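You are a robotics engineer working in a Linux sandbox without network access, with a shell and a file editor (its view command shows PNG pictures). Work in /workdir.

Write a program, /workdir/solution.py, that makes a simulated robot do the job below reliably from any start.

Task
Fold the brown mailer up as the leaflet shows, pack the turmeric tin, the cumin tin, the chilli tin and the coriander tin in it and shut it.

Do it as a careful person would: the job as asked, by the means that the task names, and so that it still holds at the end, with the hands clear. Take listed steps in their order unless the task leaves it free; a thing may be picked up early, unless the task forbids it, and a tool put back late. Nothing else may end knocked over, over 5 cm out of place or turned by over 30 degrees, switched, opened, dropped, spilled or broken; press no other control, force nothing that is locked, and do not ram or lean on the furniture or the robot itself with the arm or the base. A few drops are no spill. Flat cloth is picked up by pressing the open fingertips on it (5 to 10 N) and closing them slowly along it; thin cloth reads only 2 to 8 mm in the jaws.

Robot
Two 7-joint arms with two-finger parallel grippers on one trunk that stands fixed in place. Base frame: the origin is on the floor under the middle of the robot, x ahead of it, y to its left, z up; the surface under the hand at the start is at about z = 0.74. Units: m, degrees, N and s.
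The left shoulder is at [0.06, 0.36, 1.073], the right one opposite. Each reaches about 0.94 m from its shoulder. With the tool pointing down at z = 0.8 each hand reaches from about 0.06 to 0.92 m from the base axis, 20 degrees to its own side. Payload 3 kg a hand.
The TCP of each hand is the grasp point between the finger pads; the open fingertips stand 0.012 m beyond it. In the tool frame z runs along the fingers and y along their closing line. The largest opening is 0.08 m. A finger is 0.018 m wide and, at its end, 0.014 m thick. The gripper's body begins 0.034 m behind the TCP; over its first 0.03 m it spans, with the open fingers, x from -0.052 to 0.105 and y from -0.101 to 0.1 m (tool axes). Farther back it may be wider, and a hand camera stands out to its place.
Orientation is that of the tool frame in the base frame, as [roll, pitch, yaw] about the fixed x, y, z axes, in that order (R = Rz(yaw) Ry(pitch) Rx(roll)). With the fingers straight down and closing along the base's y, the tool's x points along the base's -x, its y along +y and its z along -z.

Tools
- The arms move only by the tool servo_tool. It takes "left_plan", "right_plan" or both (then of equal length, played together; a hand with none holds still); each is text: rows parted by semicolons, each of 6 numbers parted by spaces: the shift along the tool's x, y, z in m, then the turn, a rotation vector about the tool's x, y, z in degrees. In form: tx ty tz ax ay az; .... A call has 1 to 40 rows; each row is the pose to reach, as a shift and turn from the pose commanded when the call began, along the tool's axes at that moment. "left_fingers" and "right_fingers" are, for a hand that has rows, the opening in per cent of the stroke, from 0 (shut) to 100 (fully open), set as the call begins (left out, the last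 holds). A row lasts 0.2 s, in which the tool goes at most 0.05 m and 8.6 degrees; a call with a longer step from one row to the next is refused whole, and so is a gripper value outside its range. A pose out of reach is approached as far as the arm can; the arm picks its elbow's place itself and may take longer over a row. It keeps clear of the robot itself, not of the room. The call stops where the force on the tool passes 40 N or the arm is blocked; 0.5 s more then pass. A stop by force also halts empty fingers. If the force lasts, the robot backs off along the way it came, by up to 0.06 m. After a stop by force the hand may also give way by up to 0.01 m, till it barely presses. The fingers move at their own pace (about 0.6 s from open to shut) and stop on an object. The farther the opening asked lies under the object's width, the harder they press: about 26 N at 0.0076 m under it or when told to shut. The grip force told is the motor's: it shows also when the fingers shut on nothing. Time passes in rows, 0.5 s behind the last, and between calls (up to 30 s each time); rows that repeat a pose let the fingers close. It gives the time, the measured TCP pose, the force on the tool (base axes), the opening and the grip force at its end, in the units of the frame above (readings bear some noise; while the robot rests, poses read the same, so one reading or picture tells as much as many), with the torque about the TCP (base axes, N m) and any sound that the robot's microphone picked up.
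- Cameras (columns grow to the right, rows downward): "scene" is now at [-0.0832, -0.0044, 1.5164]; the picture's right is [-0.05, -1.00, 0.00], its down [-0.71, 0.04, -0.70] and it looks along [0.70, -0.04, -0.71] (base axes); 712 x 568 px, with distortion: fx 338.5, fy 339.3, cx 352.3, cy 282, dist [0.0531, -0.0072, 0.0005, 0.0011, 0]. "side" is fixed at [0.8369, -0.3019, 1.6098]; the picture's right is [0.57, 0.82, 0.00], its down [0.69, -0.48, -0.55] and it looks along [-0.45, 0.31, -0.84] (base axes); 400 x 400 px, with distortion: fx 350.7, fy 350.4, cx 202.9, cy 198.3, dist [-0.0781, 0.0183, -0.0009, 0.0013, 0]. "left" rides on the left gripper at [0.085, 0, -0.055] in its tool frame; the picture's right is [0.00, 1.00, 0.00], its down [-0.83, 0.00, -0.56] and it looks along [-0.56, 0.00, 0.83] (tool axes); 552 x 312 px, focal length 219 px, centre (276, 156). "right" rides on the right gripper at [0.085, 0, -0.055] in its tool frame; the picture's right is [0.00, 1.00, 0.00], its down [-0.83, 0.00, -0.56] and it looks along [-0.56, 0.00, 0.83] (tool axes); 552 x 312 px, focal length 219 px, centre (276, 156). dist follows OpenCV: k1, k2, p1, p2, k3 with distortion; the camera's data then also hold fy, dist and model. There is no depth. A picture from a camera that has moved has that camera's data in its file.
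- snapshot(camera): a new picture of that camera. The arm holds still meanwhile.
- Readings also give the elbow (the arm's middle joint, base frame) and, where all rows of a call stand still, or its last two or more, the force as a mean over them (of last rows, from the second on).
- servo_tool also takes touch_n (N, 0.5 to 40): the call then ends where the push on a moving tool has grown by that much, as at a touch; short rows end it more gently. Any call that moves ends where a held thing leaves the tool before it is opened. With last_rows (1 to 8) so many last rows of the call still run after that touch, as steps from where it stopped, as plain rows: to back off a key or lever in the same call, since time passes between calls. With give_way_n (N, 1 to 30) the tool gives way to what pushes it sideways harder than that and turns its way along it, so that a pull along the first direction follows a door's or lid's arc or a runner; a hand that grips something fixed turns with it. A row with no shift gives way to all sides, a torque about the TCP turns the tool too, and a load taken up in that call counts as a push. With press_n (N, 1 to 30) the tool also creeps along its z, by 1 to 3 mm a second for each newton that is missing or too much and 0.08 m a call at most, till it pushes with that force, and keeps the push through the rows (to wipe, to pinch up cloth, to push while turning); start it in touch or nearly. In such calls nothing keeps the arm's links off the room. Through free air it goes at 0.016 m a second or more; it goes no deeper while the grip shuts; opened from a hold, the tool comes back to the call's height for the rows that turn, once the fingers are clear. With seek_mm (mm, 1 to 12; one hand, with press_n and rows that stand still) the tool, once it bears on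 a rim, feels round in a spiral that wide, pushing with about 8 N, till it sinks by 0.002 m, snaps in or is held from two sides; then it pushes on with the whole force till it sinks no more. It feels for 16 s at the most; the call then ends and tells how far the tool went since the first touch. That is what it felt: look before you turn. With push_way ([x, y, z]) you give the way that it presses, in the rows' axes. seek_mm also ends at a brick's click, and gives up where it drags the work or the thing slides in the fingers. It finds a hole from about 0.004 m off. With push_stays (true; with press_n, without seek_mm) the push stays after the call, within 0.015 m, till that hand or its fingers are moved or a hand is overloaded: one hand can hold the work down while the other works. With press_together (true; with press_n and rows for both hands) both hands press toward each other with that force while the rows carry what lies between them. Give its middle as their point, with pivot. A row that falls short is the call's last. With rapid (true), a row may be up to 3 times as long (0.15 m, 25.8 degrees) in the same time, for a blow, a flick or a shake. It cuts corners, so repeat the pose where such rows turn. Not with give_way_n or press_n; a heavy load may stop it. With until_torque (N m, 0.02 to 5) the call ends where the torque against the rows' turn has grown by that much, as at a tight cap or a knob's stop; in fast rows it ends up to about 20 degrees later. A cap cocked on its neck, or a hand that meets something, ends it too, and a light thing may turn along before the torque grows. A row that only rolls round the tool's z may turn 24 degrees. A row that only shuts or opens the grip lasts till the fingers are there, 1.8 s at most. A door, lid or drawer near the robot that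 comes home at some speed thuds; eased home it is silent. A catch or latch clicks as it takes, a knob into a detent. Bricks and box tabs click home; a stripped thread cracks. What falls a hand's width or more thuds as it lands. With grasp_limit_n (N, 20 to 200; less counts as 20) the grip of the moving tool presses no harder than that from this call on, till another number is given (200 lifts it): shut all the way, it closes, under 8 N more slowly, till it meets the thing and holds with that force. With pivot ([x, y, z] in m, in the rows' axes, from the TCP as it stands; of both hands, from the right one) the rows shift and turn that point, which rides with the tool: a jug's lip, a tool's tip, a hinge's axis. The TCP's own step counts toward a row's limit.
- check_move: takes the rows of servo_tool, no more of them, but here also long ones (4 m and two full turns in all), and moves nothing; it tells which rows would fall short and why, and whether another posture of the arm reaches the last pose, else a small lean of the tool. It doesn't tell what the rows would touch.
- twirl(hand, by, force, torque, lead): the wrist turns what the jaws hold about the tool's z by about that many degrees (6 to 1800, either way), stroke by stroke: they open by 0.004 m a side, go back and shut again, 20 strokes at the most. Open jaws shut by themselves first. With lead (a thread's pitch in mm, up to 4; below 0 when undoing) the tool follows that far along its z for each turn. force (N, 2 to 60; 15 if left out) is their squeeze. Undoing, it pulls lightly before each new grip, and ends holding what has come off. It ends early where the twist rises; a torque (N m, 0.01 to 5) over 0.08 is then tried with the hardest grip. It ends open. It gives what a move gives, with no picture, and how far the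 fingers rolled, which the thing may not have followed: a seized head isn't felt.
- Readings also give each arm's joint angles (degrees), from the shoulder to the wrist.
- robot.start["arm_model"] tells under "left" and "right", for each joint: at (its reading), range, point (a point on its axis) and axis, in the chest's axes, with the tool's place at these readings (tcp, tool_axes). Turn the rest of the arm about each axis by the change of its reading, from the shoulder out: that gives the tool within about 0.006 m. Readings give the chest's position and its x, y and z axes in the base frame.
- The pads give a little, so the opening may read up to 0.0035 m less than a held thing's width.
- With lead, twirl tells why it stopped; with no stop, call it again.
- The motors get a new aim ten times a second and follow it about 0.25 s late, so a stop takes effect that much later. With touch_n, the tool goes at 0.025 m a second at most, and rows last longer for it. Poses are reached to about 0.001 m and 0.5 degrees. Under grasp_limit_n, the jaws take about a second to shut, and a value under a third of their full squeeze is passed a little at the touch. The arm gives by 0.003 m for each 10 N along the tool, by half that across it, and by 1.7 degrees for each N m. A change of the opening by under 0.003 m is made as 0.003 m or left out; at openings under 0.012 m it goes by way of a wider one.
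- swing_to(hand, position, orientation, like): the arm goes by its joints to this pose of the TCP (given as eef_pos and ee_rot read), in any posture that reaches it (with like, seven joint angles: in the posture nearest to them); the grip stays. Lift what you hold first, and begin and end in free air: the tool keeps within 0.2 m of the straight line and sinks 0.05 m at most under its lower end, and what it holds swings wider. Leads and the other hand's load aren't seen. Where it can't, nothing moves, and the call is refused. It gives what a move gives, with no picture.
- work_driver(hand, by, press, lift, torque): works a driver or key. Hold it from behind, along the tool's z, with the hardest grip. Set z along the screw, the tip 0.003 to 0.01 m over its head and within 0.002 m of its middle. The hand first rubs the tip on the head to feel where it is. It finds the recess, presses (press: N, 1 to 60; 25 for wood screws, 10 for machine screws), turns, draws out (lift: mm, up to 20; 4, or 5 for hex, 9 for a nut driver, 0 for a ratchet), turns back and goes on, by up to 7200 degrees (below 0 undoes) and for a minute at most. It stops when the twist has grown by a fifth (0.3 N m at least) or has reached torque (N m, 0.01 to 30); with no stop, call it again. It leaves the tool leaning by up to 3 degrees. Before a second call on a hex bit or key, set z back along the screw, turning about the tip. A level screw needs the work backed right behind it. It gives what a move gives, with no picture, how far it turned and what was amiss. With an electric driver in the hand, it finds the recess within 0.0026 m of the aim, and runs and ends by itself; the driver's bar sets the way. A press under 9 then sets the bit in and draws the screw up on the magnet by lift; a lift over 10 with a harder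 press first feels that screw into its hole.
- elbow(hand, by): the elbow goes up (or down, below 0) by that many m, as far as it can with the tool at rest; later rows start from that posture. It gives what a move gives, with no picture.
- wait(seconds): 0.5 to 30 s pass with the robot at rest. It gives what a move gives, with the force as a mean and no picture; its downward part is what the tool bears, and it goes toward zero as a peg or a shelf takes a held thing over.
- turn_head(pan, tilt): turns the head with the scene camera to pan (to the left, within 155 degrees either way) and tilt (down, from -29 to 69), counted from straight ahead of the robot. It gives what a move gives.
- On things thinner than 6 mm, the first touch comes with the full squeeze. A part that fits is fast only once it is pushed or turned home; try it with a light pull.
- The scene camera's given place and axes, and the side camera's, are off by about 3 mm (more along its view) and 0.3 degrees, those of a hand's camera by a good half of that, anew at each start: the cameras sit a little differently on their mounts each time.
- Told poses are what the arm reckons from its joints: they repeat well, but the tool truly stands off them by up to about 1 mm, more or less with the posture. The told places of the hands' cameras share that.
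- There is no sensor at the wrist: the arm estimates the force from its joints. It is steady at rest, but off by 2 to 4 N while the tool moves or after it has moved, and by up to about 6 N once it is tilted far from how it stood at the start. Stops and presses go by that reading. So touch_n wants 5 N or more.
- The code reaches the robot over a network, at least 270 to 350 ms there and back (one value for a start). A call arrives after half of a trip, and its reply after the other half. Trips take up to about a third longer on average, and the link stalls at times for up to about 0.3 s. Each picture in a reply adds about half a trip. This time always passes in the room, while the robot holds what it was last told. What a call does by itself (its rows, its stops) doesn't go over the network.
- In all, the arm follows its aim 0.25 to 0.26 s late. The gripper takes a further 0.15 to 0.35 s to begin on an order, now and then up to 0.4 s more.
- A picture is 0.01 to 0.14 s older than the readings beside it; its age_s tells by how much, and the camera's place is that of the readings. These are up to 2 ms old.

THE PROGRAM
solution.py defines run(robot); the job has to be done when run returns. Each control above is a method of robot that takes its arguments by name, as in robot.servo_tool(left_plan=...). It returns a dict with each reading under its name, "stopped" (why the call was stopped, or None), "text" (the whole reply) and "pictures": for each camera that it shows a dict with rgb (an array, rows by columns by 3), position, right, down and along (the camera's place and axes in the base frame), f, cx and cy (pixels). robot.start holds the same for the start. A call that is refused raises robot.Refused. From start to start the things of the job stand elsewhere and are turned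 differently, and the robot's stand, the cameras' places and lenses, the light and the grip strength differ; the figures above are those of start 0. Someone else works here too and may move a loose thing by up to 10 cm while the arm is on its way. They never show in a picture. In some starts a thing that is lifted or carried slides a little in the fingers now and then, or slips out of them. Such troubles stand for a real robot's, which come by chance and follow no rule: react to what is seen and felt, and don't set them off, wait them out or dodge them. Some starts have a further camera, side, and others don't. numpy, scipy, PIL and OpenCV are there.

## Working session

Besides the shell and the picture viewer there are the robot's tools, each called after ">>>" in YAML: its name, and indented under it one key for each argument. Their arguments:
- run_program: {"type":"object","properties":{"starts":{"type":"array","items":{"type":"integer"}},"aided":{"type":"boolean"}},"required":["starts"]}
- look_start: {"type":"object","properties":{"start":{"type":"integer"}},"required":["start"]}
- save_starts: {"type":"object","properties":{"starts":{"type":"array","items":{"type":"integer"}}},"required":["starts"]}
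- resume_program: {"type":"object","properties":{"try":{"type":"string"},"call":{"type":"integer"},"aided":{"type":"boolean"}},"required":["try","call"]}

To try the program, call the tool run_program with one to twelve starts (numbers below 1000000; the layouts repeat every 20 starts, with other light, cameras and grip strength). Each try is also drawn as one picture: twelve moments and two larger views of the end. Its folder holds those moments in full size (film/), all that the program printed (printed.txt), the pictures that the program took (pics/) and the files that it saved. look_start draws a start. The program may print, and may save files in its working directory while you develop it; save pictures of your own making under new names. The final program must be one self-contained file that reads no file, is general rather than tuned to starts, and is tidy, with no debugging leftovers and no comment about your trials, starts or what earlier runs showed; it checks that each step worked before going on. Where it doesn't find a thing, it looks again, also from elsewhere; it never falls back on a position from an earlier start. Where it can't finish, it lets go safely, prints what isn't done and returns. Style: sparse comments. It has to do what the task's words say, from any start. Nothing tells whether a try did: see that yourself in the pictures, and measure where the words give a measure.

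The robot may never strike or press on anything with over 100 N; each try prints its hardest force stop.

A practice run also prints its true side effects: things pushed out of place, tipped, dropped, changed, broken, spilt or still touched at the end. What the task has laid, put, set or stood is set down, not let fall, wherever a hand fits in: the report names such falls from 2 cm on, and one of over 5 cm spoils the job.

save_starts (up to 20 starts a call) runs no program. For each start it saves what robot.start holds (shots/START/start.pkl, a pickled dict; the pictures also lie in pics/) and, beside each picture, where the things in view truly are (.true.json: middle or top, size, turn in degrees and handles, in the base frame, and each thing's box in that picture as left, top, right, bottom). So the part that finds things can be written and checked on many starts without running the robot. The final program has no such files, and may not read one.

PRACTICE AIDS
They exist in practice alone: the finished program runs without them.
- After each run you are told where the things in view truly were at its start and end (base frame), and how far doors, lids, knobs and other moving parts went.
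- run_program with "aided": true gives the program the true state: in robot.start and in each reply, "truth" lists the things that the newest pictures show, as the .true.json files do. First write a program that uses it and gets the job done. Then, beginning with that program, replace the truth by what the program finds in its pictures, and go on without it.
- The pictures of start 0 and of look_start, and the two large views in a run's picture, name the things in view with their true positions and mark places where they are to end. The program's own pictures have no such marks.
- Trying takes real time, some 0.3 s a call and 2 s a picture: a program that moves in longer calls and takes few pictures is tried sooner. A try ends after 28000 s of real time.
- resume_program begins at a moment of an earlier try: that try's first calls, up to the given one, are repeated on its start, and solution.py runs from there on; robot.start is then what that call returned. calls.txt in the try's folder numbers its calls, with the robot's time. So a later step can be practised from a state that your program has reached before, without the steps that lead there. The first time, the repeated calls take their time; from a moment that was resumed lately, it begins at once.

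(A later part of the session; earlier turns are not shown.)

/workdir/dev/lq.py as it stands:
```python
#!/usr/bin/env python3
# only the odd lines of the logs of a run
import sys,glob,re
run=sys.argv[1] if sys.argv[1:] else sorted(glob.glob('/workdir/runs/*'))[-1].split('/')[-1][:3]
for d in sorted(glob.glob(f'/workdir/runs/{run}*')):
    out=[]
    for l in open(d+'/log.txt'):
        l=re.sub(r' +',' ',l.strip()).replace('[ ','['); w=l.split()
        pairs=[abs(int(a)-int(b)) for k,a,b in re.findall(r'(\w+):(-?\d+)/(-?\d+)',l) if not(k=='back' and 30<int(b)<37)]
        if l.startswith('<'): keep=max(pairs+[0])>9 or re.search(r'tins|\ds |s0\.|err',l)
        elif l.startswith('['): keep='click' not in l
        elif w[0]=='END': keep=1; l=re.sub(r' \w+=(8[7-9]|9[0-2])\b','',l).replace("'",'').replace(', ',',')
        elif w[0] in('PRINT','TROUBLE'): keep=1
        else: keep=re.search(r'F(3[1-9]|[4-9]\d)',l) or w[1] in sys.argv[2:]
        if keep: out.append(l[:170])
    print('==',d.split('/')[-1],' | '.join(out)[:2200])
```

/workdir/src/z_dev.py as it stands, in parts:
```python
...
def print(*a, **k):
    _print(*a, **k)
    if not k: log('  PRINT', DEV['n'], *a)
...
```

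>>> run_program:
  starts: [23,33,34,35,36,39,46,28]
  aided: true

```text
start 23: the program ran to its end; ended at 1107 s after 529 calls; force stops 0; side effects: none; picture: runs/077_start23/film.png
truly, at the start (base frame, m): brown mailer middle [0.397, 0.011, 0.741], turned -87.0 degrees; turmeric tin middle [0.555, 0.264, 0.753], turned 118.0 degrees; brown mailer inside top [0.401, 0.011, 0.743], turned -87.0 degrees; cumin tin middle [0.665, 0.342, 0.753], turned -86.0 degrees; chilli tin middle [0.583, -0.301, 0.753], turned -149.0 degrees; coriander tin middle [0.676, -0.28, 0.753], turned -151.0 degrees; brown mailer right inner wall middle [0.405, -0.171, 0.741], turned to 0.0 degrees (shut 90.0, open 0.0); brown mailer right back ear middle [0.482, -0.099, 0.741], turned to 0.0 degrees (shut 90.0, open 0.0); brown mailer right wall top middle [0.404, -0.141, 0.741], turned to 0.0 degrees (shut 90.0, open 0.0); brown mailer right lid wing middle [0.564, -0.084, 0.741], turned to 0.0 degrees (shut 90.0, open 0.0); brown mailer right outer wall middle [0.403, -0.11, 0.741], turned to -0.0 degrees (shut 90.0, open 0.0); brown mailer right front ear middle [0.322, -0.106, 0.741], turned to -0.0 degrees (shut 90.0, open 0.0); brown mailer back wall middle [0.479, 0.014, 0.741], turned to -0.0 degrees (shut 90.0, open 0.0); brown mailer lid middle [0.559, 0.018, 0.741], turned to -0.0 degrees (shut 90.0, open 0.0); brown mailer left lid wing middle [0.555, 0.12, 0.741], turned to 0.0 degrees (shut 90.0, open 0.0); brown mailer tuck flap middle [0.635, 0.021, 0.741], turned to -0.0 degrees (shut 90.0, open 0.0)
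truly, at the end (base frame, m): brown mailer middle [0.509, 0.007, 0.741], turned -88.0 degrees; turmeric tin middle [0.535, 0.038, 0.756], turned -167.0 degrees; brown mailer inside top [0.513, 0.007, 0.743], turned -88.0 degrees; cumin tin middle [0.492, 0.036, 0.756], turned -73.0 degrees; chilli tin middle [0.492, -0.024, 0.756], turned -177.0 degrees; coriander tin middle [0.537, -0.022, 0.756], turned -166.0 degrees; brown mailer left wall top middle [0.506, 0.097, 0.796], turned to 90.6 degrees (shut 90.0, open 0.0); brown mailer right wall top middle [0.513, -0.084, 0.797], turned to 90.1 degrees (shut 90.0, open 0.0); brown mailer left outer wall middle [0.505, 0.1, 0.769], turned to 89.5 degrees (shut 90.0, open 0.0); brown mailer left back ear middle [0.535, 0.098, 0.767], turned to 89.5 degrees (shut 90.0, open 0.0); brown mailer left lid wing middle [0.506, 0.089, 0.776], turned to 88.8 degrees (shut 90.0, open 0.0); brown mailer left inner wall middle [0.506, 0.093, 0.769], turned to 88.6 degrees (shut 90.0, open 0.0); brown mailer left front ear middle [0.475, 0.095, 0.768], turned to 89.5 degrees (shut 90.0, open 0.0); brown mailer right outer wall middle [0.513, -0.087, 0.769], turned to 89.5 degrees (shut 90.0, open 0.0); brown mailer right front ear middle [0.482, -0.085, 0.768], turned to 89.5 degrees (shut 90.0, open 0.0); brown mailer right lid wing middle [0.513, -0.076, 0.776], turned to 88.8 degrees (shut 90.0, open 0.0)
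truly, parts that move: brown mailer right inner wall turns from 90 (shut) to 0 (open) degrees: 0 at the start, 0 to 111.4 on the way, 89.1 at the end; brown mailer right back ear turns from 90 (shut) to 0 (open) degrees: 0 at the start, -1.2 to 126.3 on the way, 89.5 at the end; brown mailer right wall top turns from 90 (shut) to 0 (open) degrees: 0 at the start, 0 to 94.9 on the way, 90.1 at the end; brown mailer right lid wing turns from 90 (shut) to 0 (open) degrees: 0 at the start, 0 to 163.2 on the way, 88.8 at the end; brown mailer right outer wall turns from 90 (shut) to 0 (open) degrees: -0 at the start, -0 to 90.5 on the way, 89.5 at the end; brown mailer right front ear turns from 90 (shut) to 0 (open) degrees: -0 at the start, -19.3 to 159.5 on the way, 89.5 at the end; brown mailer back wall turns from 90 (shut) to 0 (open) degrees: -0 at the start, -0 to 91.4 on the way, 91.2 at the end; brown mailer lid turns from 90 (shut) to 0 (open) degrees: -0 at the start, -0 to 89.6 on the way, 89.6 at the end

start 33: the program ran to its end; ended at 1108 s after 521 calls; force stops 0; side effects: none; picture: runs/077_start33/film.png
truly, at the start (base frame, m): brown mailer middle [0.426, -0.087, 0.741], turned -125.0 degrees; turmeric tin middle [0.568, 0.143, 0.753], turned -4.0 degrees; brown mailer inside top [0.429, -0.089, 0.743], turned -125.0 degrees; cumin tin middle [0.67, 0.136, 0.753], turned -57.0 degrees; chilli tin middle [0.516, -0.339, 0.753], turned 29.0 degrees; coriander tin middle [0.674, -0.277, 0.753], turned 81.0 degrees; leaflet middle [0.779, -0.019, 0.887], turned -91.0 degrees; brown mailer left inner wall middle [0.532, 0.062, 0.741], turned to 0.0 degrees (shut 90.0, open 0.0); brown mailer left wall top middle [0.514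, 0.037, 0.741], turned to 0.0 degrees (shut 90.0, open 0.0); brown mailer left outer wall middle [0.496, 0.012, 0.741], turned to -0.0 degrees (shut 90.0, open 0.0); brown mailer left back ear middle [0.557, -0.041, 0.741], turned to 0.0 degrees (shut 90.0, open 0.0); brown mailer left front ear middle [0.427, 0.052, 0.741], turned to -0.0 degrees (shut 90.0, open 0.0); brown mailer left lid wing middle [0.617, -0.098, 0.741], turned to 0.0 degrees (shut 90.0, open 0.0); brown mailer right lid wing middle [0.499, -0.264, 0.741], turned to 0.0 degrees (shut 90.0, open 0.0); brown mailer right back ear middle [0.425, -0.226, 0.741], turned to 0.0 degrees (shut 90.0, open 0.0); brown mailer lid middle [0.557, -0.18, 0.741], turned to -0.0 degrees (shut 90.0, open 0.0)
truly, at the end (base frame, m): brown mailer middle [0.509, 0.0, 0.741], turned -87.0 degrees; turmeric tin middle [0.489, 0.029, 0.756], turned 34.0 degrees; brown mailer inside top [0.513, 0.0, 0.743], turned -87.0 degrees; cumin tin middle [0.535, 0.031, 0.756], turned -8.0 degrees; chilli tin middle [0.493, -0.032, 0.756], turned 3.0 degrees; coriander tin middle [0.536, -0.029, 0.756], turned 60.0 degrees; brown mailer right wall top middle [0.514, -0.09, 0.797], turned to 90.0 degrees (shut 90.0, open 0.0); brown mailer left wall top middle [0.504, 0.09, 0.796], turned to 90.5 degrees (shut 90.0, open 0.0); brown mailer right outer wall middle [0.514, -0.094, 0.769], turned to 89.5 degrees (shut 90.0, open 0.0); brown mailer left outer wall middle [0.503, 0.093, 0.769], turned to 89.5 degrees (shut 90.0, open 0.0); brown mailer left back ear middle [0.533, 0.091, 0.767], turned to 89.5 degrees (shut 90.0, open 0.0); brown mailer right front ear middle [0.483, -0.092, 0.768], turned to 89.5 degrees (shut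 90.0, open 0.0); brown mailer right lid wing middle [0.513, -0.083, 0.776], turned to 88.8 degrees (shut 90.0, open 0.0); brown mailer left lid wing middle [0.504, 0.082, 0.776], turned to 88.8 degrees (shut 90.0, open 0.0); brown mailer right inner wall middle [0.513, -0.087, 0.77], turned to 89.2 degrees (shut 90.0, open 0.0); brown mailer left inner wall middle [0.504, 0.086, 0.769], turned to 88.7 degrees (shut 90.0, open 0.0)
truly, parts that move: brown mailer left inner wall turns from 90 (shut) to 0 (open) degrees: 0 at the start, 0 to 103.7 on the way, 88.7 at the end; brown mailer left wall top turns from 90 (shut) to 0 (open) degrees: 0 at the start, -0.1 to 98.2 on the way, 90.5 at the end; brown mailer left outer wall turns from 90 (shut) to 0 (open) degrees: -0 at the start, -0.7 to 90.5 on the way, 89.5 at the end; brown mailer left back ear turns from 90 (shut) to 0 (open) degrees: 0 at the start, -5.1 to 125.6 on the way, 89.5 at the end; brown mailer left front ear turns from 90 (shut) to 0 (open) degrees: -0 at the start, -18.8 to 159.3 on the way, 89.5 at the end; brown mailer left lid wing turns from 90 (shut) to 0 (open) degrees: 0 at the start, 0 to 172 on the way, 88.8 at the end; brown mailer right lid wing turns from 90 (shut) to 0 (open) degrees: 0 at the start, -1.1 to 163.3 on the way, 88.8 at the end; brown mailer right back ear turns from 90 (shut) to 0 (open) degrees: 0 at the start, -1.3 to 125.8 on the way, 89.5 at the end

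start 34: the program ran to its end; ended at 1126 s after 535 calls; force stops 0; side effects: none; picture: runs/077_start34/film.png
truly, at the start (base frame, m): brown mailer middle [0.527, -0.041, 0.741], turned -57.0 degrees; turmeric tin middle [0.537, 0.24, 0.753], turned 30.0 degrees; brown mailer inside top [0.53, -0.039, 0.743], turned -57.0 degrees; cumin tin middle [0.659, 0.309, 0.753], turned -20.0 degrees; chilli tin middle [0.621, -0.297, 0.753], turned 39.0 degrees; coriander tin middle [0.72, -0.326, 0.753], turned 82.0 degrees; brown mailer right front ear middle [0.521, -0.18, 0.741], turned to -0.0 degrees (shut 90.0, open 0.0); brown mailer right wall top middle [0.609, -0.168, 0.741], turned to 0.0 degrees (shut 90.0, open 0.0); brown mailer right inner wall middle [0.625, -0.194, 0.741], turned to 0.0 degrees (shut 90.0, open 0.0); brown mailer right outer wall middle [0.592, -0.143, 0.741], turned to -0.0 degrees (shut 90.0, open 0.0); brown mailer front wall middle [0.458, -0.085, 0.741], turned to 0.0 degrees (shut 90.0, open 0.0); brown mailer left lid wing middle [0.608, 0.133, 0.741], turned to 0.0 degrees (shut 90.0, open 0.0); brown mailer left back ear middle [0.533, 0.098, 0.741], turned to 0.0 degrees (shut 90.0, open 0.0); brown mailer right back ear middle [0.656, -0.093, 0.741], turned to 0.0 degrees (shut 90.0, open 0.0); brown mailer tuck flap middle [0.727, 0.088, 0.741], turned to -0.0 degrees (shut 90.0, open 0.0); brown mailer lid middle [0.663, 0.047, 0.741], turned to -0.0 degrees (shut 90.0, open 0.0)
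truly, at the end (base frame, m): brown mailer middle [0.506, 0.002, 0.741], turned -88.0 degrees; turmeric tin middle [0.483, 0.031, 0.756], turned 63.0 degrees; brown mailer inside top [0.51, 0.002, 0.743], turned -88.0 degrees; cumin tin middle [0.53, 0.034, 0.756], turned 35.0 degrees; chilli tin middle [0.484, -0.029, 0.756], turned -12.0 degrees; coriander tin middle [0.531, -0.027, 0.756], turned 81.0 degrees; brown mailer left wall top middle [0.504, 0.092, 0.796], turned to 91.9 degrees (shut 90.0, open 0.0); brown mailer right wall top middle [0.509, -0.088, 0.797], turned to 90.2 degrees (shut 90.0, open 0.0); brown mailer left outer wall middle [0.503, 0.095, 0.769], turned to 89.5 degrees (shut 90.0, open 0.0); brown mailer right outer wall middle [0.509, -0.092, 0.769], turned to 89.5 degrees (shut 90.0, open 0.0); brown mailer left back ear middle [0.533, 0.093, 0.767], turned to 89.5 degrees (shut 90.0, open 0.0); brown mailer left lid wing middle [0.504, 0.084, 0.776], turned to 88.8 degrees (shut 90.0, open 0.0); brown mailer left inner wall middle [0.504, 0.088, 0.769], turned to 87.4 degrees (shut 90.0, open 0.0); brown mailer right back ear middle [0.539, -0.087, 0.767], turned to 89.5 degrees (shut 90.0, open 0.0); brown mailer left front ear middle [0.473, 0.091, 0.768], turned to 89.5 degrees (shut 90.0, open 0.0); brown mailer right inner wall middle [0.509, -0.085, 0.769], turned to 89.1 degrees (shut 90.0, open 0.0)
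truly, parts that move: brown mailer right front ear turns from 90 (shut) to 0 (open) degrees: -0 at the start, -17 to 159 on the way, 89.5 at the end; brown mailer right wall top turns from 90 (shut) to 0 (open) degrees: 0 at the start, 0 to 92.8 on the way, 90.2 at the end; brown mailer right inner wall turns from 90 (shut) to 0 (open) degrees: 0 at the start, 0 to 108.1 on the way, 89.1 at the end; brown mailer right outer wall turns from 90 (shut) to 0 (open) degrees: -0 at the start, -0 to 90.5 on the way, 89.5 at the end; brown mailer front wall turns from 90 (shut) to 0 (open) degrees: 0 at the start, 0 to 142.3 on the way, 89.1 at the end; brown mailer left lid wing turns from 90 (shut) to 0 (open) degrees: 0 at the start, 0 to 172 on the way, 88.8 at the end; brown mailer left back ear turns from 90 (shut) to 0 (open) degrees: 0 at the start, -3.8 to 122.7 on the way, 89.5 at the end; brown mailer right back ear turns from 90 (shut) to 0 (open) degrees: 0 at the start, -1.2 to 125.2 on the way, 89.5 at the end

start 35: the program ran to its end; ended at 1122 s after 537 calls; force stops 0; side effects: none; picture: runs/077_start35/film.png
truly, at the start (base frame, m): brown mailer middle [0.424, 0.042, 0.741], turned -82.0 degrees; turmeric tin middle [0.656, 0.269, 0.753], turned -169.0 degrees; brown mailer inside top [0.428, 0.043, 0.743], turned -82.0 degrees; cumin tin middle [0.573, 0.29, 0.753], turned 130.0 degrees; chilli tin middle [0.648, -0.103, 0.753], turned -71.0 degrees; coriander tin middle [0.599, -0.199, 0.753], turned 24.0 degrees; brown mailer right inner wall middle [0.449, -0.138, 0.741], turned to 0.0 degrees (shut 90.0, open 0.0); brown mailer right wall top middle [0.445, -0.108, 0.741], turned to 0.0 degrees (shut 90.0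, open 0.0); brown mailer right back ear middle [0.519, -0.059, 0.741], turned to 0.0 degrees (shut 90.0, open 0.0); brown mailer right outer wall middle [0.44, -0.078, 0.741], turned to -0.0 degrees (shut 90.0, open 0.0); brown mailer left lid wing middle [0.57, 0.165, 0.741], turned to 0.0 degrees (shut 90.0, open 0.0); leaflet middle [0.785, -0.058, 0.887], turned -90.0 degrees; brown mailer left back ear middle [0.487, 0.166, 0.741], turned to 0.0 degrees (shut 90.0, open 0.0); brown mailer right lid wing middle [0.598, -0.037, 0.741], turned to 0.0 degrees (shut 90.0, open 0.0); brown mailer left inner wall middle [0.398, 0.222, 0.741], turned to 0.0 degrees (shut 90.0, open 0.0); brown mailer left wall top middle [0.403, 0.192, 0.741], turned to 0.0 degrees (shut 90.0, open 0.0)
truly, at the end (base frame, m): brown mailer middle [0.508, 0.005, 0.741], turned -88.0 degrees; turmeric tin middle [0.534, 0.037, 0.756], turned -158.0 degrees; brown mailer inside top [0.512, 0.005, 0.743], turned -88.0 degrees; cumin tin middle [0.489, 0.035, 0.756], turned 162.0 degrees; chilli tin middle [0.535, -0.023, 0.756], turned -122.0 degrees; coriander tin middle [0.491, -0.025, 0.756], turned -4.0 degrees; brown mailer left wall top middle [0.504, 0.095, 0.796], turned to 90.6 degrees (shut 90.0, open 0.0); brown mailer right wall top middle [0.511, -0.085, 0.797], turned to 90.1 degrees (shut 90.0, open 0.0); brown mailer left outer wall middle [0.504, 0.099, 0.769], turned to 89.5 degrees (shut 90.0, open 0.0); brown mailer left back ear middle [0.534, 0.096, 0.767], turned to 89.5 degrees (shut 90.0, open 0.0); brown mailer left lid wing middle [0.505, 0.088, 0.775], turned to 88.8 degrees (shut 90.0, open 0.0); brown mailer left inner wall middle [0.505, 0.092, 0.769],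 turned to 88.6 degrees (shut 90.0, open 0.0); brown mailer left front ear middle [0.474, 0.094, 0.768], turned to 89.5 degrees (shut 90.0, open 0.0); brown mailer right outer wall middle [0.511, -0.088, 0.769], turned to 89.5 degrees (shut 90.0, open 0.0); brown mailer right back ear middle [0.54, -0.084, 0.767], turned to 89.5 degrees (shut 90.0, open 0.0); brown mailer right inner wall middle [0.511, -0.081, 0.769], turned to 89.2 degrees (shut 90.0, open 0.0)
truly, parts that move: brown mailer right inner wall turns from 90 (shut) to 0 (open) degrees: 0 at the start, 0 to 111.6 on the way, 89.2 at the end; brown mailer right wall top turns from 90 (shut) to 0 (open) degrees: 0 at the start, 0 to 91.4 on the way, 90.1 at the end; brown mailer right back ear turns from 90 (shut) to 0 (open) degrees: 0 at the start, -1.2 to 127.1 on the way, 89.5 at the end; brown mailer right outer wall turns from 90 (shut) to 0 (open) degrees: -0 at the start, -0 to 90.5 on the way, 89.5 at the end; brown mailer left lid wing turns from 90 (shut) to 0 (open) degrees: 0 at the start, 0 to 172 on the way, 88.8 at the end; brown mailer left back ear turns from 90 (shut) to 0 (open) degrees: 0 at the start, -3.7 to 126.2 on the way, 89.5 at the end; brown mailer right lid wing turns from 90 (shut) to 0 (open) degrees: 0 at the start, -0.2 to 164.4 on the way, 88.8 at the end; brown mailer left inner wall turns from 90 (shut) to 0 (open) degrees: 0 at the start, 0 to 105.3 on the way, 88.6 at the end

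start 36: the program ran to its end; ended at 454 s after 205 calls; force stops 0; side effects: none; picture: runs/077_start36/film.png
truly, at the start (base frame, m): brown mailer middle [0.543, -0.066, 0.741], turned -85.0 degrees; turmeric tin middle [0.774, 0.264, 0.753], turned -173.0 degrees; brown mailer inside top [0.547, -0.066, 0.743], turned -85.0 degrees; cumin tin middle [0.598, 0.202, 0.753], turned 79.0 degrees; chilli tin middle [0.719, -0.32, 0.753], turned 66.0 degrees; coriander tin middle [0.746, -0.246, 0.753], turned -160.0 degrees; brown mailer left inner wall middle [0.527, 0.115, 0.741], turned to 0.0 degrees (shut 90.0, open 0.0); brown mailer left wall top middle [0.53, 0.085, 0.741], turned to 0.0 degrees (shut 90.0, open 0.0); brown mailer left outer wall middle [0.533, 0.054, 0.741], turned to -0.0 degrees (shut 90.0, open 0.0); brown mailer left front ear middle [0.453, 0.04, 0.741], turned to -0.0 degrees (shut 90.0, open 0.0); brown mailer left back ear middle [0.613, 0.054, 0.741], turned to 0.0 degrees (shut 90.0, open 0.0); brown mailer right inner wall middle [0.559, -0.248, 0.741], turned to 0.0 degrees (shut 90.0, open 0.0); brown mailer right wall top middle [0.556, -0.218, 0.741], turned to 0.0 degrees (shut 90.0, open 0.0); brown mailer right outer wall middle [0.553, -0.187, 0.741], turned to -0.0 degrees (shut 90.0, open 0.0); brown mailer right back ear middle [0.633, -0.173, 0.741], turned to 0.0 degrees (shut 90.0, open 0.0); brown mailer right front ear middle [0.473, -0.186, 0.741], turned to -0.0 degrees (shut 90.0, open 0.0)
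truly, at the end (base frame, m): brown mailer middle [0.501, 0.002, 0.741], turned -90.0 degrees; turmeric tin middle [0.757, 0.29, 0.753], turned -158.0 degrees; brown mailer inside top [0.505, 0.002, 0.743], turned -90.0 degrees; cumin tin middle [0.757, 0.37, 0.753], turned 95.0 degrees; chilli tin middle [0.719, -0.32, 0.753], turned 66.0 degrees; coriander tin middle [0.76, -0.39, 0.753], turned -175.0 degrees; brown mailer left inner wall middle [0.502, 0.184, 0.742], turned to 0.1 degrees (shut 90.0, open 0.0); brown mailer right lid wing middle [0.58, -0.101, 0.847], turned to 0.1 degrees (shut 90.0, open 0.0); brown mailer right inner wall middle [0.5, -0.181, 0.742], turned to -0.0 degrees (shut 90.0, open 0.0); brown mailer left lid wing middle [0.582, 0.103, 0.847], turned to -0.0 degrees (shut 90.0, open 0.0); brown mailer right wall top middle [0.5, -0.15, 0.742], turned to 0.1 degrees (shut 90.0, open 0.0); brown mailer left wall top middle [0.502, 0.153, 0.742], turned to -0.1 degrees (shut 90.0, open 0.0); brown mailer right front ear middle [0.44, -0.112, 0.767], turned to 0.0 degrees (shut 90.0, open 0.0); brown mailer left back ear middle [0.563, 0.115, 0.767], turned to -1.2 degrees (shut 90.0, open 0.0); brown mailer right back ear middle [0.539, -0.096, 0.772], turned to 72.1 degrees (shut 90.0, open 0.0); brown mailer right outer wall middle [0.5, -0.119, 0.742], turned to 0.1 degrees (shut 90.0, open 0.0)
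truly, parts that move: brown mailer left inner wall turns from 90 (shut) to 0 (open) degrees: 0 at the start, 0 to 0.1 on the way, 0.1 at the end; brown mailer left wall top turns from 90 (shut) to 0 (open) degrees: 0 at the start, -0.1 to 0.1 on the way, -0.1 at the end; brown mailer left outer wall turns from 90 (shut) to 0 (open) degrees: -0 at the start, -0.1 to 2.6 on the way, 0.4 at the end; brown mailer left front ear turns from 90 (shut) to 0 (open) degrees: -0 at the start, -0 to -0 on the way, 0 at the end; brown mailer left back ear turns from 90 (shut) to 0 (open) degrees: 0 at the start, -4 to 0.7 on the way, -1.2 at the end; brown mailer right inner wall turns from 90 (shut) to 0 (open) degrees: 0 at the start, 0 to 0 on the way, -0 at the end; brown mailer right wall top turns from 90 (shut) to 0 (open) degrees: 0 at the start, 0 to 0.1 on the way, 0.1 at the end; brown mailer right outer wall turns from 90 (shut) to 0 (open) degrees: -0 at the start, -0 to 0.1 on the way, 0.1 at the end
Starting again on the right back ear: a pose was out of reach
Not done, with all that follows it: a pose was out of reach
The hands could not be taken away: a pose was out of reach

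start 39: the program ran to its end; ended at 1048 s after 503 calls; force stops 0; side effects: none; picture: runs/077_start39/film.png
truly, at the start (base frame, m): brown mailer middle [0.416, -0.037, 0.741], turned -126.0 degrees; turmeric tin middle [0.387, 0.164, 0.753], turned 139.0 degrees; brown mailer inside top [0.419, -0.039, 0.743], turned -126.0 degrees; cumin tin middle [0.578, 0.22, 0.753], turned 170.0 degrees; chilli tin middle [0.685, -0.366, 0.753], turned 124.0 degrees; coriander tin middle [0.529, -0.316, 0.753], turned -81.0 degrees; brown mailer right lid wing middle [0.486, -0.215, 0.741], turned to 0.0 degrees (shut 90.0, open 0.0); brown mailer tuck flap middle [0.607, -0.178, 0.741], turned to -0.0 degrees (shut 90.0, open 0.0); brown mailer right back ear middle [0.413, -0.176, 0.741], turned to 0.0 degrees (shut 90.0, open 0.0); brown mailer left inner wall middle [0.524, 0.11, 0.741], turned to 0.0 degrees (shut 90.0, open 0.0); brown mailer lid middle [0.546, -0.133, 0.741], turned to -0.0 degrees (shut 90.0, open 0.0); brown mailer left wall top middle [0.506, 0.085, 0.741], turned to 0.0 degrees (shut 90.0, open 0.0); brown mailer left outer wall middle [0.487, 0.061, 0.741], turned to -0.0 degrees (shut 90.0, open 0.0); brown mailer left back ear middle [0.547, 0.007, 0.741], turned to 0.0 degrees (shut 90.0, open 0.0); leaflet middle [0.78, -0.053, 0.887], turned -91.0 degrees; brown mailer left front ear middle [0.418, 0.102, 0.741], turned to -0.0 degrees (shut 90.0, open 0.0)
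truly, at the end (base frame, m): brown mailer middle [0.507, 0.002, 0.741], turned -88.0 degrees; turmeric tin middle [0.487, 0.031, 0.756], turned 172.0 degrees; brown mailer inside top [0.511, 0.002, 0.743], turned -88.0 degrees; cumin tin middle [0.533, 0.033, 0.756], turned -144.0 degrees; chilli tin middle [0.49, -0.029, 0.756], turned 112.0 degrees; coriander tin middle [0.535, -0.027, 0.756], turned -143.0 degrees; brown mailer left wall top middle [0.504, 0.092, 0.797], turned to 90.5 degrees (shut 90.0, open 0.0); brown mailer right wall top middle [0.511, -0.088, 0.797], turned to 90.1 degrees (shut 90.0, open 0.0); brown mailer left outer wall middle [0.503, 0.096, 0.769], turned to 89.5 degrees (shut 90.0, open 0.0); brown mailer left back ear middle [0.533, 0.093, 0.767], turned to 89.5 degrees (shut 90.0, open 0.0); brown mailer right outer wall middle [0.511, -0.091, 0.769], turned to 89.5 degrees (shut 90.0, open 0.0); brown mailer left inner wall middle [0.504, 0.088, 0.769], turned to 88.8 degrees (shut 90.0, open 0.0); brown mailer left lid wing middle [0.504, 0.084, 0.776], turned to 91.3 degrees (shut 90.0, open 0.0); brown mailer right lid wing middle [0.511, -0.08, 0.776], turned to 88.8 degrees (shut 90.0, open 0.0); brown mailer right front ear middle [0.481, -0.089, 0.768], turned to 89.5 degrees (shut 90.0, open 0.0); brown mailer right inner wall middle [0.511, -0.084, 0.769], turned to 89.2 degrees (shut 90.0, open 0.0)
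truly, parts that move: brown mailer right lid wing turns from 90 (shut) to 0 (open) degrees: 0 at the start, 0 to 163.1 on the way, 88.8 at the end; brown mailer tuck flap turns from 90 (shut) to 0 (open) degrees: -0 at the start, -1.4 to 110.4 on the way, 89.9 at the end; brown mailer right back ear turns from 90 (shut) to 0 (open) degrees: 0 at the start, -1.2 to 125.8 on the way, 89.5 at the end; brown mailer left inner wall turns from 90 (shut) to 0 (open) degrees: 0 at the start, 0 to 105.5 on the way, 88.8 at the end; brown mailer lid turns from 90 (shut) to 0 (open) degrees: -0 at the start, -0.1 to 89.7 on the way, 89.7 at the end; brown mailer left wall top turns from 90 (shut) to 0 (open) degrees: 0 at the start, -0.1 to 98.8 on the way, 90.5 at the end; brown mailer left outer wall turns from 90 (shut) to 0 (open) degrees: -0 at the start, -0 to 90.5 on the way, 89.5 at the end; brown mailer left back ear turns from 90 (shut) to 0 (open) degrees: 0 at the start, -3.9 to 126.5 on the way, 89.5 at the end

start 46: the program ran to its end; ended at 1126 s after 520 calls; force stops 0; side effects: none; picture: runs/077_start46/film.png
truly, at the start (base frame, m): brown mailer middle [0.38, -0.076, 0.741], turned -113.0 degrees; turmeric tin middle [0.514, 0.264, 0.753], turned -75.0 degrees; brown mailer inside top [0.384, -0.078, 0.743], turned -113.0 degrees; cumin tin middle [0.578, 0.197, 0.753], turned -108.0 degrees; chilli tin middle [0.354, -0.324, 0.753], turned -56.0 degrees; coriander tin middle [0.632, -0.281, 0.753], turned -102.0 degrees; leaflet middle [0.731, -0.03, 0.887], turned -90.0 degrees; brown mailer left inner wall middle [0.45, 0.092, 0.741], turned to 0.0 degrees (shut 90.0, open 0.0); brown mailer left back ear middle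 [0.498, -0.002, 0.741], turned to 0.0 degrees (shut 90.0, open 0.0); brown mailer left wall top middle [0.439, 0.064, 0.741], turned to 0.0 degrees (shut 90.0, open 0.0); brown mailer left lid wing middle [0.569, -0.044, 0.741], turned to 0.0 degrees (shut 90.0, open 0.0); brown mailer left outer wall middle [0.427, 0.035, 0.741], turned to -0.0 degrees (shut 90.0, open 0.0); brown mailer right lid wing middle [0.491, -0.233, 0.741], turned to 0.0 degrees (shut 90.0, open 0.0); brown mailer tuck flap middle [0.6, -0.168, 0.741], turned to -0.0 degrees (shut 90.0, open 0.0); brown mailer lid middle [0.53, -0.138, 0.741], turned to -0.0 degrees (shut 90.0, open 0.0); brown mailer left front ear middle [0.35, 0.059, 0.741], turned to -0.0 degrees (shut 90.0, open 0.0)
truly, at the end (base frame, m): brown mailer middle [0.487, 0.0, 0.741], turned -88.0 degrees; turmeric tin middle [0.465, 0.028, 0.756], turned -46.0 degrees; brown mailer inside top [0.491, 0.0, 0.743], turned -88.0 degrees; cumin tin middle [0.512, 0.031, 0.756], turned -53.0 degrees; chilli tin middle [0.469, -0.031, 0.756], turned -84.0 degrees; coriander tin middle [0.514, -0.028, 0.756], turned -121.0 degrees; brown mailer left wall top middle [0.483, 0.09, 0.797], turned to 90.4 degrees (shut 90.0, open 0.0); brown mailer right wall top middle [0.49, -0.09, 0.796], turned to 90.7 degrees (shut 90.0, open 0.0); brown mailer left outer wall middle [0.483, 0.093, 0.769], turned to 89.5 degrees (shut 90.0, open 0.0); brown mailer left back ear middle [0.513, 0.091, 0.767], turned to 89.5 degrees (shut 90.0, open 0.0); brown mailer right outer wall middle [0.491, -0.094, 0.769], turned to 89.5 degrees (shut 90.0, open 0.0); brown mailer right back ear middle [0.52, -0.089, 0.767], turned to 89.5 degrees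 (shut 90.0, open 0.0); brown mailer left lid wing middle [0.484, 0.082, 0.775], turned to 88.8 degrees (shut 90.0, open 0.0); brown mailer left inner wall middle [0.483, 0.086, 0.769], turned to 88.9 degrees (shut 90.0, open 0.0); brown mailer right lid wing middle [0.49, -0.083, 0.775], turned to 88.8 degrees (shut 90.0, open 0.0); brown mailer right inner wall middle [0.49, -0.086, 0.769], turned to 88.5 degrees (shut 90.0, open 0.0)
truly, parts that move: brown mailer left inner wall turns from 90 (shut) to 0 (open) degrees: 0 at the start, 0 to 107.7 on the way, 88.9 at the end; brown mailer left back ear turns from 90 (shut) to 0 (open) degrees: 0 at the start, -5 to 127.4 on the way, 89.5 at the end; brown mailer left wall top turns from 90 (shut) to 0 (open) degrees: 0 at the start, -0.1 to 98.9 on the way, 90.4 at the end; brown mailer left lid wing turns from 90 (shut) to 0 (open) degrees: 0 at the start, 0 to 172 on the way, 88.8 at the end; brown mailer left outer wall turns from 90 (shut) to 0 (open) degrees: -0 at the start, -1.3 to 90.5 on the way, 89.5 at the end; brown mailer right lid wing turns from 90 (shut) to 0 (open) degrees: 0 at the start, -0.6 to 163.7 on the way, 88.8 at the end; brown mailer tuck flap turns from 90 (shut) to 0 (open) degrees: -0 at the start, -0.5 to 110.5 on the way, 89.6 at the end; brown mailer lid turns from 90 (shut) to 0 (open) degrees: -0 at the start, -1.4 to 90 on the way, 90 at the end

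start 28: the program ran to its end; ended at 1056 s after 504 calls; force stops 0; side effects: none; picture: runs/077_start28/film.png
truly, at the start (base frame, m): brown mailer middle [0.36, -0.059, 0.741], turned -74.0 degrees; turmeric tin middle [0.498, 0.28, 0.753], turned 157.0 degrees; brown mailer inside top [0.363, -0.058, 0.743], turned -74.0 degrees; cumin tin middle [0.472, 0.191, 0.753], turned 104.0 degrees; chilli tin middle [0.506, -0.215, 0.753], turned -12.0 degrees; coriander tin middle [0.645, -0.335, 0.753], turned -128.0 degrees; leaflet middle [0.881, 0.265, 0.885], turned 90.0 degrees; brown mailer right inner wall middle [0.409, -0.235, 0.741], turned to 0.0 degrees (shut 90.0, open 0.0); brown mailer right wall top middle [0.401, -0.205, 0.741], turned to 0.0 degrees (shut 90.0, open 0.0); leaflet middle [0.735, -0.014, 0.887], turned -89.0 degrees; brown mailer right back ear middle [0.467, -0.147, 0.741], turned to 0.0 degrees (shut 90.0, open 0.0); brown mailer right outer wall middle [0.392, -0.176, 0.741], turned to -0.0 degrees (shut 90.0, open 0.0); brown mailer left lid wing middle [0.488, 0.083, 0.741], turned to 0.0 degrees (shut 90.0, open 0.0); brown mailer right lid wing middle [0.543, -0.114, 0.741], turned to 0.0 degrees (shut 90.0, open 0.0); brown mailer right front ear middle [0.313, -0.19, 0.741], turned to -0.0 degrees (shut 90.0, open 0.0); brown mailer tuck flap middle [0.589, 0.005, 0.741], turned to -0.0 degrees (shut 90.0, open 0.0)
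truly, at the end (base frame, m): brown mailer middle [0.492, 0.004, 0.741], turned -87.0 degrees; turmeric tin middle [0.516, 0.038, 0.756], turned -166.0 degrees; brown mailer inside top [0.496, 0.004, 0.743], turned -87.0 degrees; cumin tin middle [0.472, 0.033, 0.756], turned 138.0 degrees; chilli tin middle [0.476, -0.027, 0.756], turned -39.0 degrees; coriander tin middle [0.518, -0.024, 0.756], turned -143.0 degrees; brown mailer left wall top middle [0.487, 0.094, 0.797], turned to 90.4 degrees (shut 90.0, open 0.0); brown mailer right wall top middle [0.496, -0.086, 0.797], turned to 89.5 degrees (shut 90.0, open 0.0); brown mailer left outer wall middle [0.487, 0.098, 0.769], turned to 89.5 degrees (shut 90.0, open 0.0); brown mailer left back ear middle [0.517, 0.096, 0.767], turned to 89.5 degrees (shut 90.0, open 0.0); brown mailer left lid wing middle [0.487, 0.086, 0.776], turned to 88.8 degrees (shut 90.0, open 0.0); brown mailer left inner wall middle [0.487, 0.09, 0.769], turned to 88.8 degrees (shut 90.0, open 0.0); brown mailer right outer wall middle [0.497, -0.089, 0.769], turned to 89.5 degrees (shut 90.0, open 0.0); brown mailer left front ear middle [0.456, 0.093, 0.768], turned to 89.5 degrees (shut 90.0, open 0.0); brown mailer right back ear middle [0.526, -0.084, 0.767], turned to 89.5 degrees (shut 90.0, open 0.0); brown mailer right lid wing middle [0.496, -0.078, 0.776], turned to 88.8 degrees (shut 90.0, open 0.0)
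truly, parts that move: brown mailer right inner wall turns from 90 (shut) to 0 (open) degrees: 0 at the start, 0 to 111.1 on the way, 89.7 at the end; brown mailer right wall top turns from 90 (shut) to 0 (open) degrees: 0 at the start, 0 to 94.7 on the way, 89.5 at the end; brown mailer right back ear turns from 90 (shut) to 0 (open) degrees: 0 at the start, -1.2 to 126 on the way, 89.5 at the end; brown mailer right outer wall turns from 90 (shut) to 0 (open) degrees: -0 at the start, -0 to 90.5 on the way, 89.5 at the end; brown mailer left lid wing turns from 90 (shut) to 0 (open) degrees: 0 at the start, 0 to 172 on the way, 88.8 at the end; brown mailer right lid wing turns from 90 (shut) to 0 (open) degrees: 0 at the start, 0 to 162.7 on the way, 88.8 at the end; brown mailer right front ear turns from 90 (shut) to 0 (open) degrees: -0 at the start, -18.6 to 158.4 on the way, 89.5 at the end; brown mailer tuck flap turns from 90 (shut) to 0 (open) degrees: -0 at the start, -1.4 to 109.7 on the way, 90.3 at the end
```

```bash
cd /workdir && python3 dev/lq.py 077 | cut -c1-1500; tail -14 runs/077_start36/calls.txt | cut -c1-200; python3 - <<'E'
import json
for l in open('/workdir/runs/077_start36/joints.jsonl'):
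    d=json.loads(l)
    if d['n']>=186: print(d['n'],d['where'][:1],'L',d['left_eef_pos'],d['left_joint angles'],'R',d['right_eef_pos'],d['right_joint angles'])
E
```

```text
== 077_start23 <39 tins 3 > | <60 tins 3 > | <295 err[0. -1.6 0. ] > | [313] lock_side+17 l F[-1 0 1] w29.9 tab 54.3 10.6 tip 28.9 liw=46 stopped in row 1 (left hand): the held thing left the tool; the commanded pose is now the measured one | [371] pack+15 l F[0 1 -1] w0.0 stopped in row 10 (left hand): the held thing left the tool; the commanded pose is now the measured one | END [509. 6.7 2.4] {tur: [27,30,16],cum: [-16,30,16],chi: [-18,-30,16],cor: [27,-30,16]}
== 077_start28 <359 err[-1.8 0.5 0.2] > | <405 err[-1.9 0.4 -0.1] > | END [492. 4. 3.1] {tur: [26,33,16],cum: [-18,30,16],chi: [-18,-30,16],cor: [24,-29,16]}
== 077_start33 <68 tins 3 > | [423] pack+16 r F[0 -2 1] w38.4 stopped in row 13 (right hand): the force on the tool changed by as much as was asked; the commanded pose now | END [508.7 0. 3.4] {tur: [-18,30,16],cum: [28,29,16],chi: [-18,-31,16],cor: [26,-31,16]}
== 077_start34 <304 err[0.3 -1.7 0. ] > | <398 tins 4 {'cor': 6} > | <417 tins 4 {'cor': 6} > | <425 tins 3 > | <445 tins 4 {'cor': 5} > | <455 err[1.5 0.6 0.9] > | <464 tins 4 {'cor': 6} > | <532 lid:90/90 llw:78/89 > | END [506. 1.7 1.8] {tur: [-22,30,16],cum: [25,32,16],chi: [-23,-30,16],cor: [24,-29,16]}
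== 077_start35 <22 tins 4 {'cor': 5} > | <25 tins 4 {'cor': 5} > | <40 tins 4 {'cor': 5} > | <325 err[0.5 -3.6 -0.1] > | END [507.7 5. 2.2] {tur: [28,31,16],cum: [-18,31,16],chi: [26,-29,16],cor: [-18,-29,16]}
== 077_start36 <22 tins 4 {'cum': 6, 'cor': 6} > | <25 tins 4 {'cum': 6, 'cor': 6} > | <40 tins 4 {'cor': 6} > | [63] park+9 l F[0 0 1] w38.2 stopped in row 4 (left hand): the force on the tool changed by as much as was asked; the commanded pose now li | [186] fold_ear+6 r F[0 2 0] w0.0 back=76 rbe=72 SHORT | PRINT 186 Starting again on the right back ear: a pose was out of reach | [191] withdraw+6 r F[0 0 1] w20.0 front=79? SHORT | [192] withdraw+7 r F[-1 1 0] w20.0 SHORT | [194] withdraw+8 r F[0 0 -2] w20.0 SHORT | TROUBLE a pose was out of reach | END [501. 1.6 0. ] front=79 back=76 lid=2 tuck=1 lfe=0 lbe=-1 low=0 lwt=-0 liw=0 llw=-0 rfe=0 rbe=72 row=0 rwt=0 riw=-0 rlw=0 {tur: [256,288,13],cum: [256,368,13],chi: [2 | PRINT 197 Not done, with all that follows it: a pose was out of reach | [202] withdraw+6 r F[1 1 -1] w40.0 SHORT | [203] withdraw+7 r F[1 0 0] w40.0 SHORT | [205] withdraw+8 r F[1 2 1] w40.0 SHORT | PRINT 205 The hands could not be taken away: a pose was out of reach
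== 077_start39 [323] lock_side+17 l F[-1 -2 4] w27.6 tab 55.6 9.1 tip 29.0 liw=48 stopped in row 1 (left hand): the held thing left the tool; the commanded pose is now the measured one | <394 tins 4 {'cor': 4} > | <413 tins 4 {'cor': 4} > | END [507. 2. 2.5] {tur: [-19,30,16],cum: [27,30,16],chi: [-18,-30,16],cor: [27,-30,16]}
== 077_start46 <387 err[-1.6 0.8 0. ] > | <402 err[-1.5 1.2 0.1] > | <474 err[-1.7 0.6 -0.2] > | END [487. 0. 2.5] {tur: [-21,29,16],cum: [26,30,16],chi: [-19,-30,16],cor: [26,-29,16]}
192 436.9 s servo_tool
193 438.5 s servo_tool
194 439.7 s servo_tool
195 440.0 s snapshot
196 440.5 s snapshot
197 440.9 s snapshot
198 443.1 s servo_tool
199 445.3 s servo_tool
200 446.7 s servo_tool
201 448.7 s servo_tool
202 449.9 s servo_tool
203 450.9 s servo_tool
204 452.5 s servo_tool
205 453.7 s servo_tool
186 ['fold_ear+6'] L [0.4457, 0.0628, 0.7906] [-25.2, 39.9, 50.1, 137.5, -60.4, 20.6, -15.1] R [0.5139, -0.248, 0.8879] [-39.0, 34.1, 56.2, 117.0, 156.8, -32.6, -208.8]
187 ['withdraw+4'] L [0.4456, 0.0629, 0.7906] [-25.2, 39.9, 50.1, 137.5, -60.4, 20.6, -15.1] R [0.5139, -0.248, 0.8881] [-38.9, 34.1, 56.2, 117.0, 156.7, -32.7, -208.8]
188 ['withdraw+6'] L [0.4449, 0.0725, 0.9796] [-66.0, 34.7, 99.9, 141.5, -36.3, 43.6, -29.6] R [0.5139, -0.2481, 0.8881] [-38.9, 34.1, 56.2, 117.0, 156.6, -32.7, -208.7]
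189 ['withdraw+7'] L [0.4502, 0.2801, 0.9928] [-106.8, 39.3, 118.9, 149.7, -40.4, 58.8, -2.7] R [0.5141, -0.2479, 0.8881] [-39.0, 34.1, 56.3, 117.0, 156.6, -32.7, -208.7]
190 ['withdraw+4'] L [0.4503, 0.2794, 0.9928] [-106.7, 39.2, 118.8, 149.6, -40.4, 58.8, -2.8] R [0.5139, -0.248, 0.8881] [-39.0, 34.1, 56.3, 117.0, 156.6, -32.7, -208.7]
191 ['withdraw+6'] L [0.4504, 0.2795, 0.9927] [-106.7, 39.2, 118.9, 149.6, -40.4, 58.8, -2.8] R [0.5107, -0.2507, 0.8967] [-41.0, 32.8, 58.0, 118.1, 157.3, -32.8, -209.3]
192 ['withdraw+7'] L [0.4501, 0.2795, 0.9928] [-106.7, 39.2, 118.8, 149.6, -40.4, 58.8, -2.8] R [0.5062, -0.253, 0.9056] [-42.3, 30.7, 59.1, 119.2, 158.3, -32.9, -208.1]
193 ['withdraw+8'] L [0.5203, 0.2794, 0.9032] [-73.7, 25.2, 81.1, 141.0, -38.8, 42.1, -7.9] R [0.5059, -0.2532, 0.9057] [-42.3, 30.7, 59.1, 119.3, 158.2, -32.9, -208.1]
194 ['withdraw+8'] L [0.5206, 0.2793, 0.9019] [-73.5, 25.0, 80.9, 141.1, -39.0, 41.7, -7.7] R [0.5057, -0.2537, 0.905] [-40.0, 29.3, 56.6, 119.2, 159.6, -32.7, -208.4]
198 ['withdraw+4'] L [0.5207, 0.2792, 0.9019] [-73.5, 25.1, 80.9, 141.1, -39.0, 41.7, -7.7] R [0.5057, -0.2536, 0.9049] [-40.0, 29.4, 56.6, 119.2, 159.5, -32.7, -208.4]
199 ['withdraw+6'] L [0.5201, 0.2794, 0.9808] [-91.8, 28.1, 103.2, 138.8, -34.7, 53.6, -9.9] R [0.5058, -0.2536, 0.9049] [-40.0, 29.4, 56.6, 119.2, 159.5, -32.8, -208.4]
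200 ['withdraw+7'] L [0.4498, 0.2801, 0.9931] [-108.2, 38.2, 120.1, 150.0, -39.4, 58.0, -3.3] R [0.5057, -0.2533, 0.9049] [-40.0, 29.4, 56.7, 119.1, 159.5, -32.8, -208.4]
201 ['withdraw+4'] L [0.45, 0.2801, 0.9932] [-108.0, 38.1, 120.0, 149.8, -39.2, 58.2, -3.4] R [0.5057, -0.2535, 0.9049] [-40.0, 29.4, 56.6, 119.2, 159.5, -32.8, -208.4]
202 ['withdraw+6'] L [0.45, 0.2801, 0.9931] [-108.0, 38.1, 120.0, 149.8, -39.2, 58.2, -3.4] R [0.503, -0.2562, 0.9137] [-42.2, 27.9, 58.4, 120.1, 160.4, -32.8, -208.7]
203 ['withdraw+7'] L [0.4499, 0.2802, 0.9932] [-108.0, 38.1, 120.0, 149.8, -39.2, 58.2, -3.4] R [0.5015, -0.2571, 0.916] [-42.9, 27.6, 59.1, 120.3, 160.7, -33.0, -209.1]
204 ['withdraw+8'] L [0.5197, 0.2801, 0.903] [-73.3, 22.8, 80.6, 141.5, -36.0, 40.7, -9.5] R [0.501, -0.2574, 0.9163] [-43.0, 27.4, 59.1, 120.4, 160.7, -32.9, -209.0]
205 ['withdraw+8'] L [0.5196, 0.2804, 0.9028] [-73.6, 22.6, 80.8, 141.7, -36.1, 40.3, -9.3] R [0.501, -0.2575, 0.9145] [-41.6, 26.9, 58.0, 120.5, 160.2, -32.8, -207.2]
```

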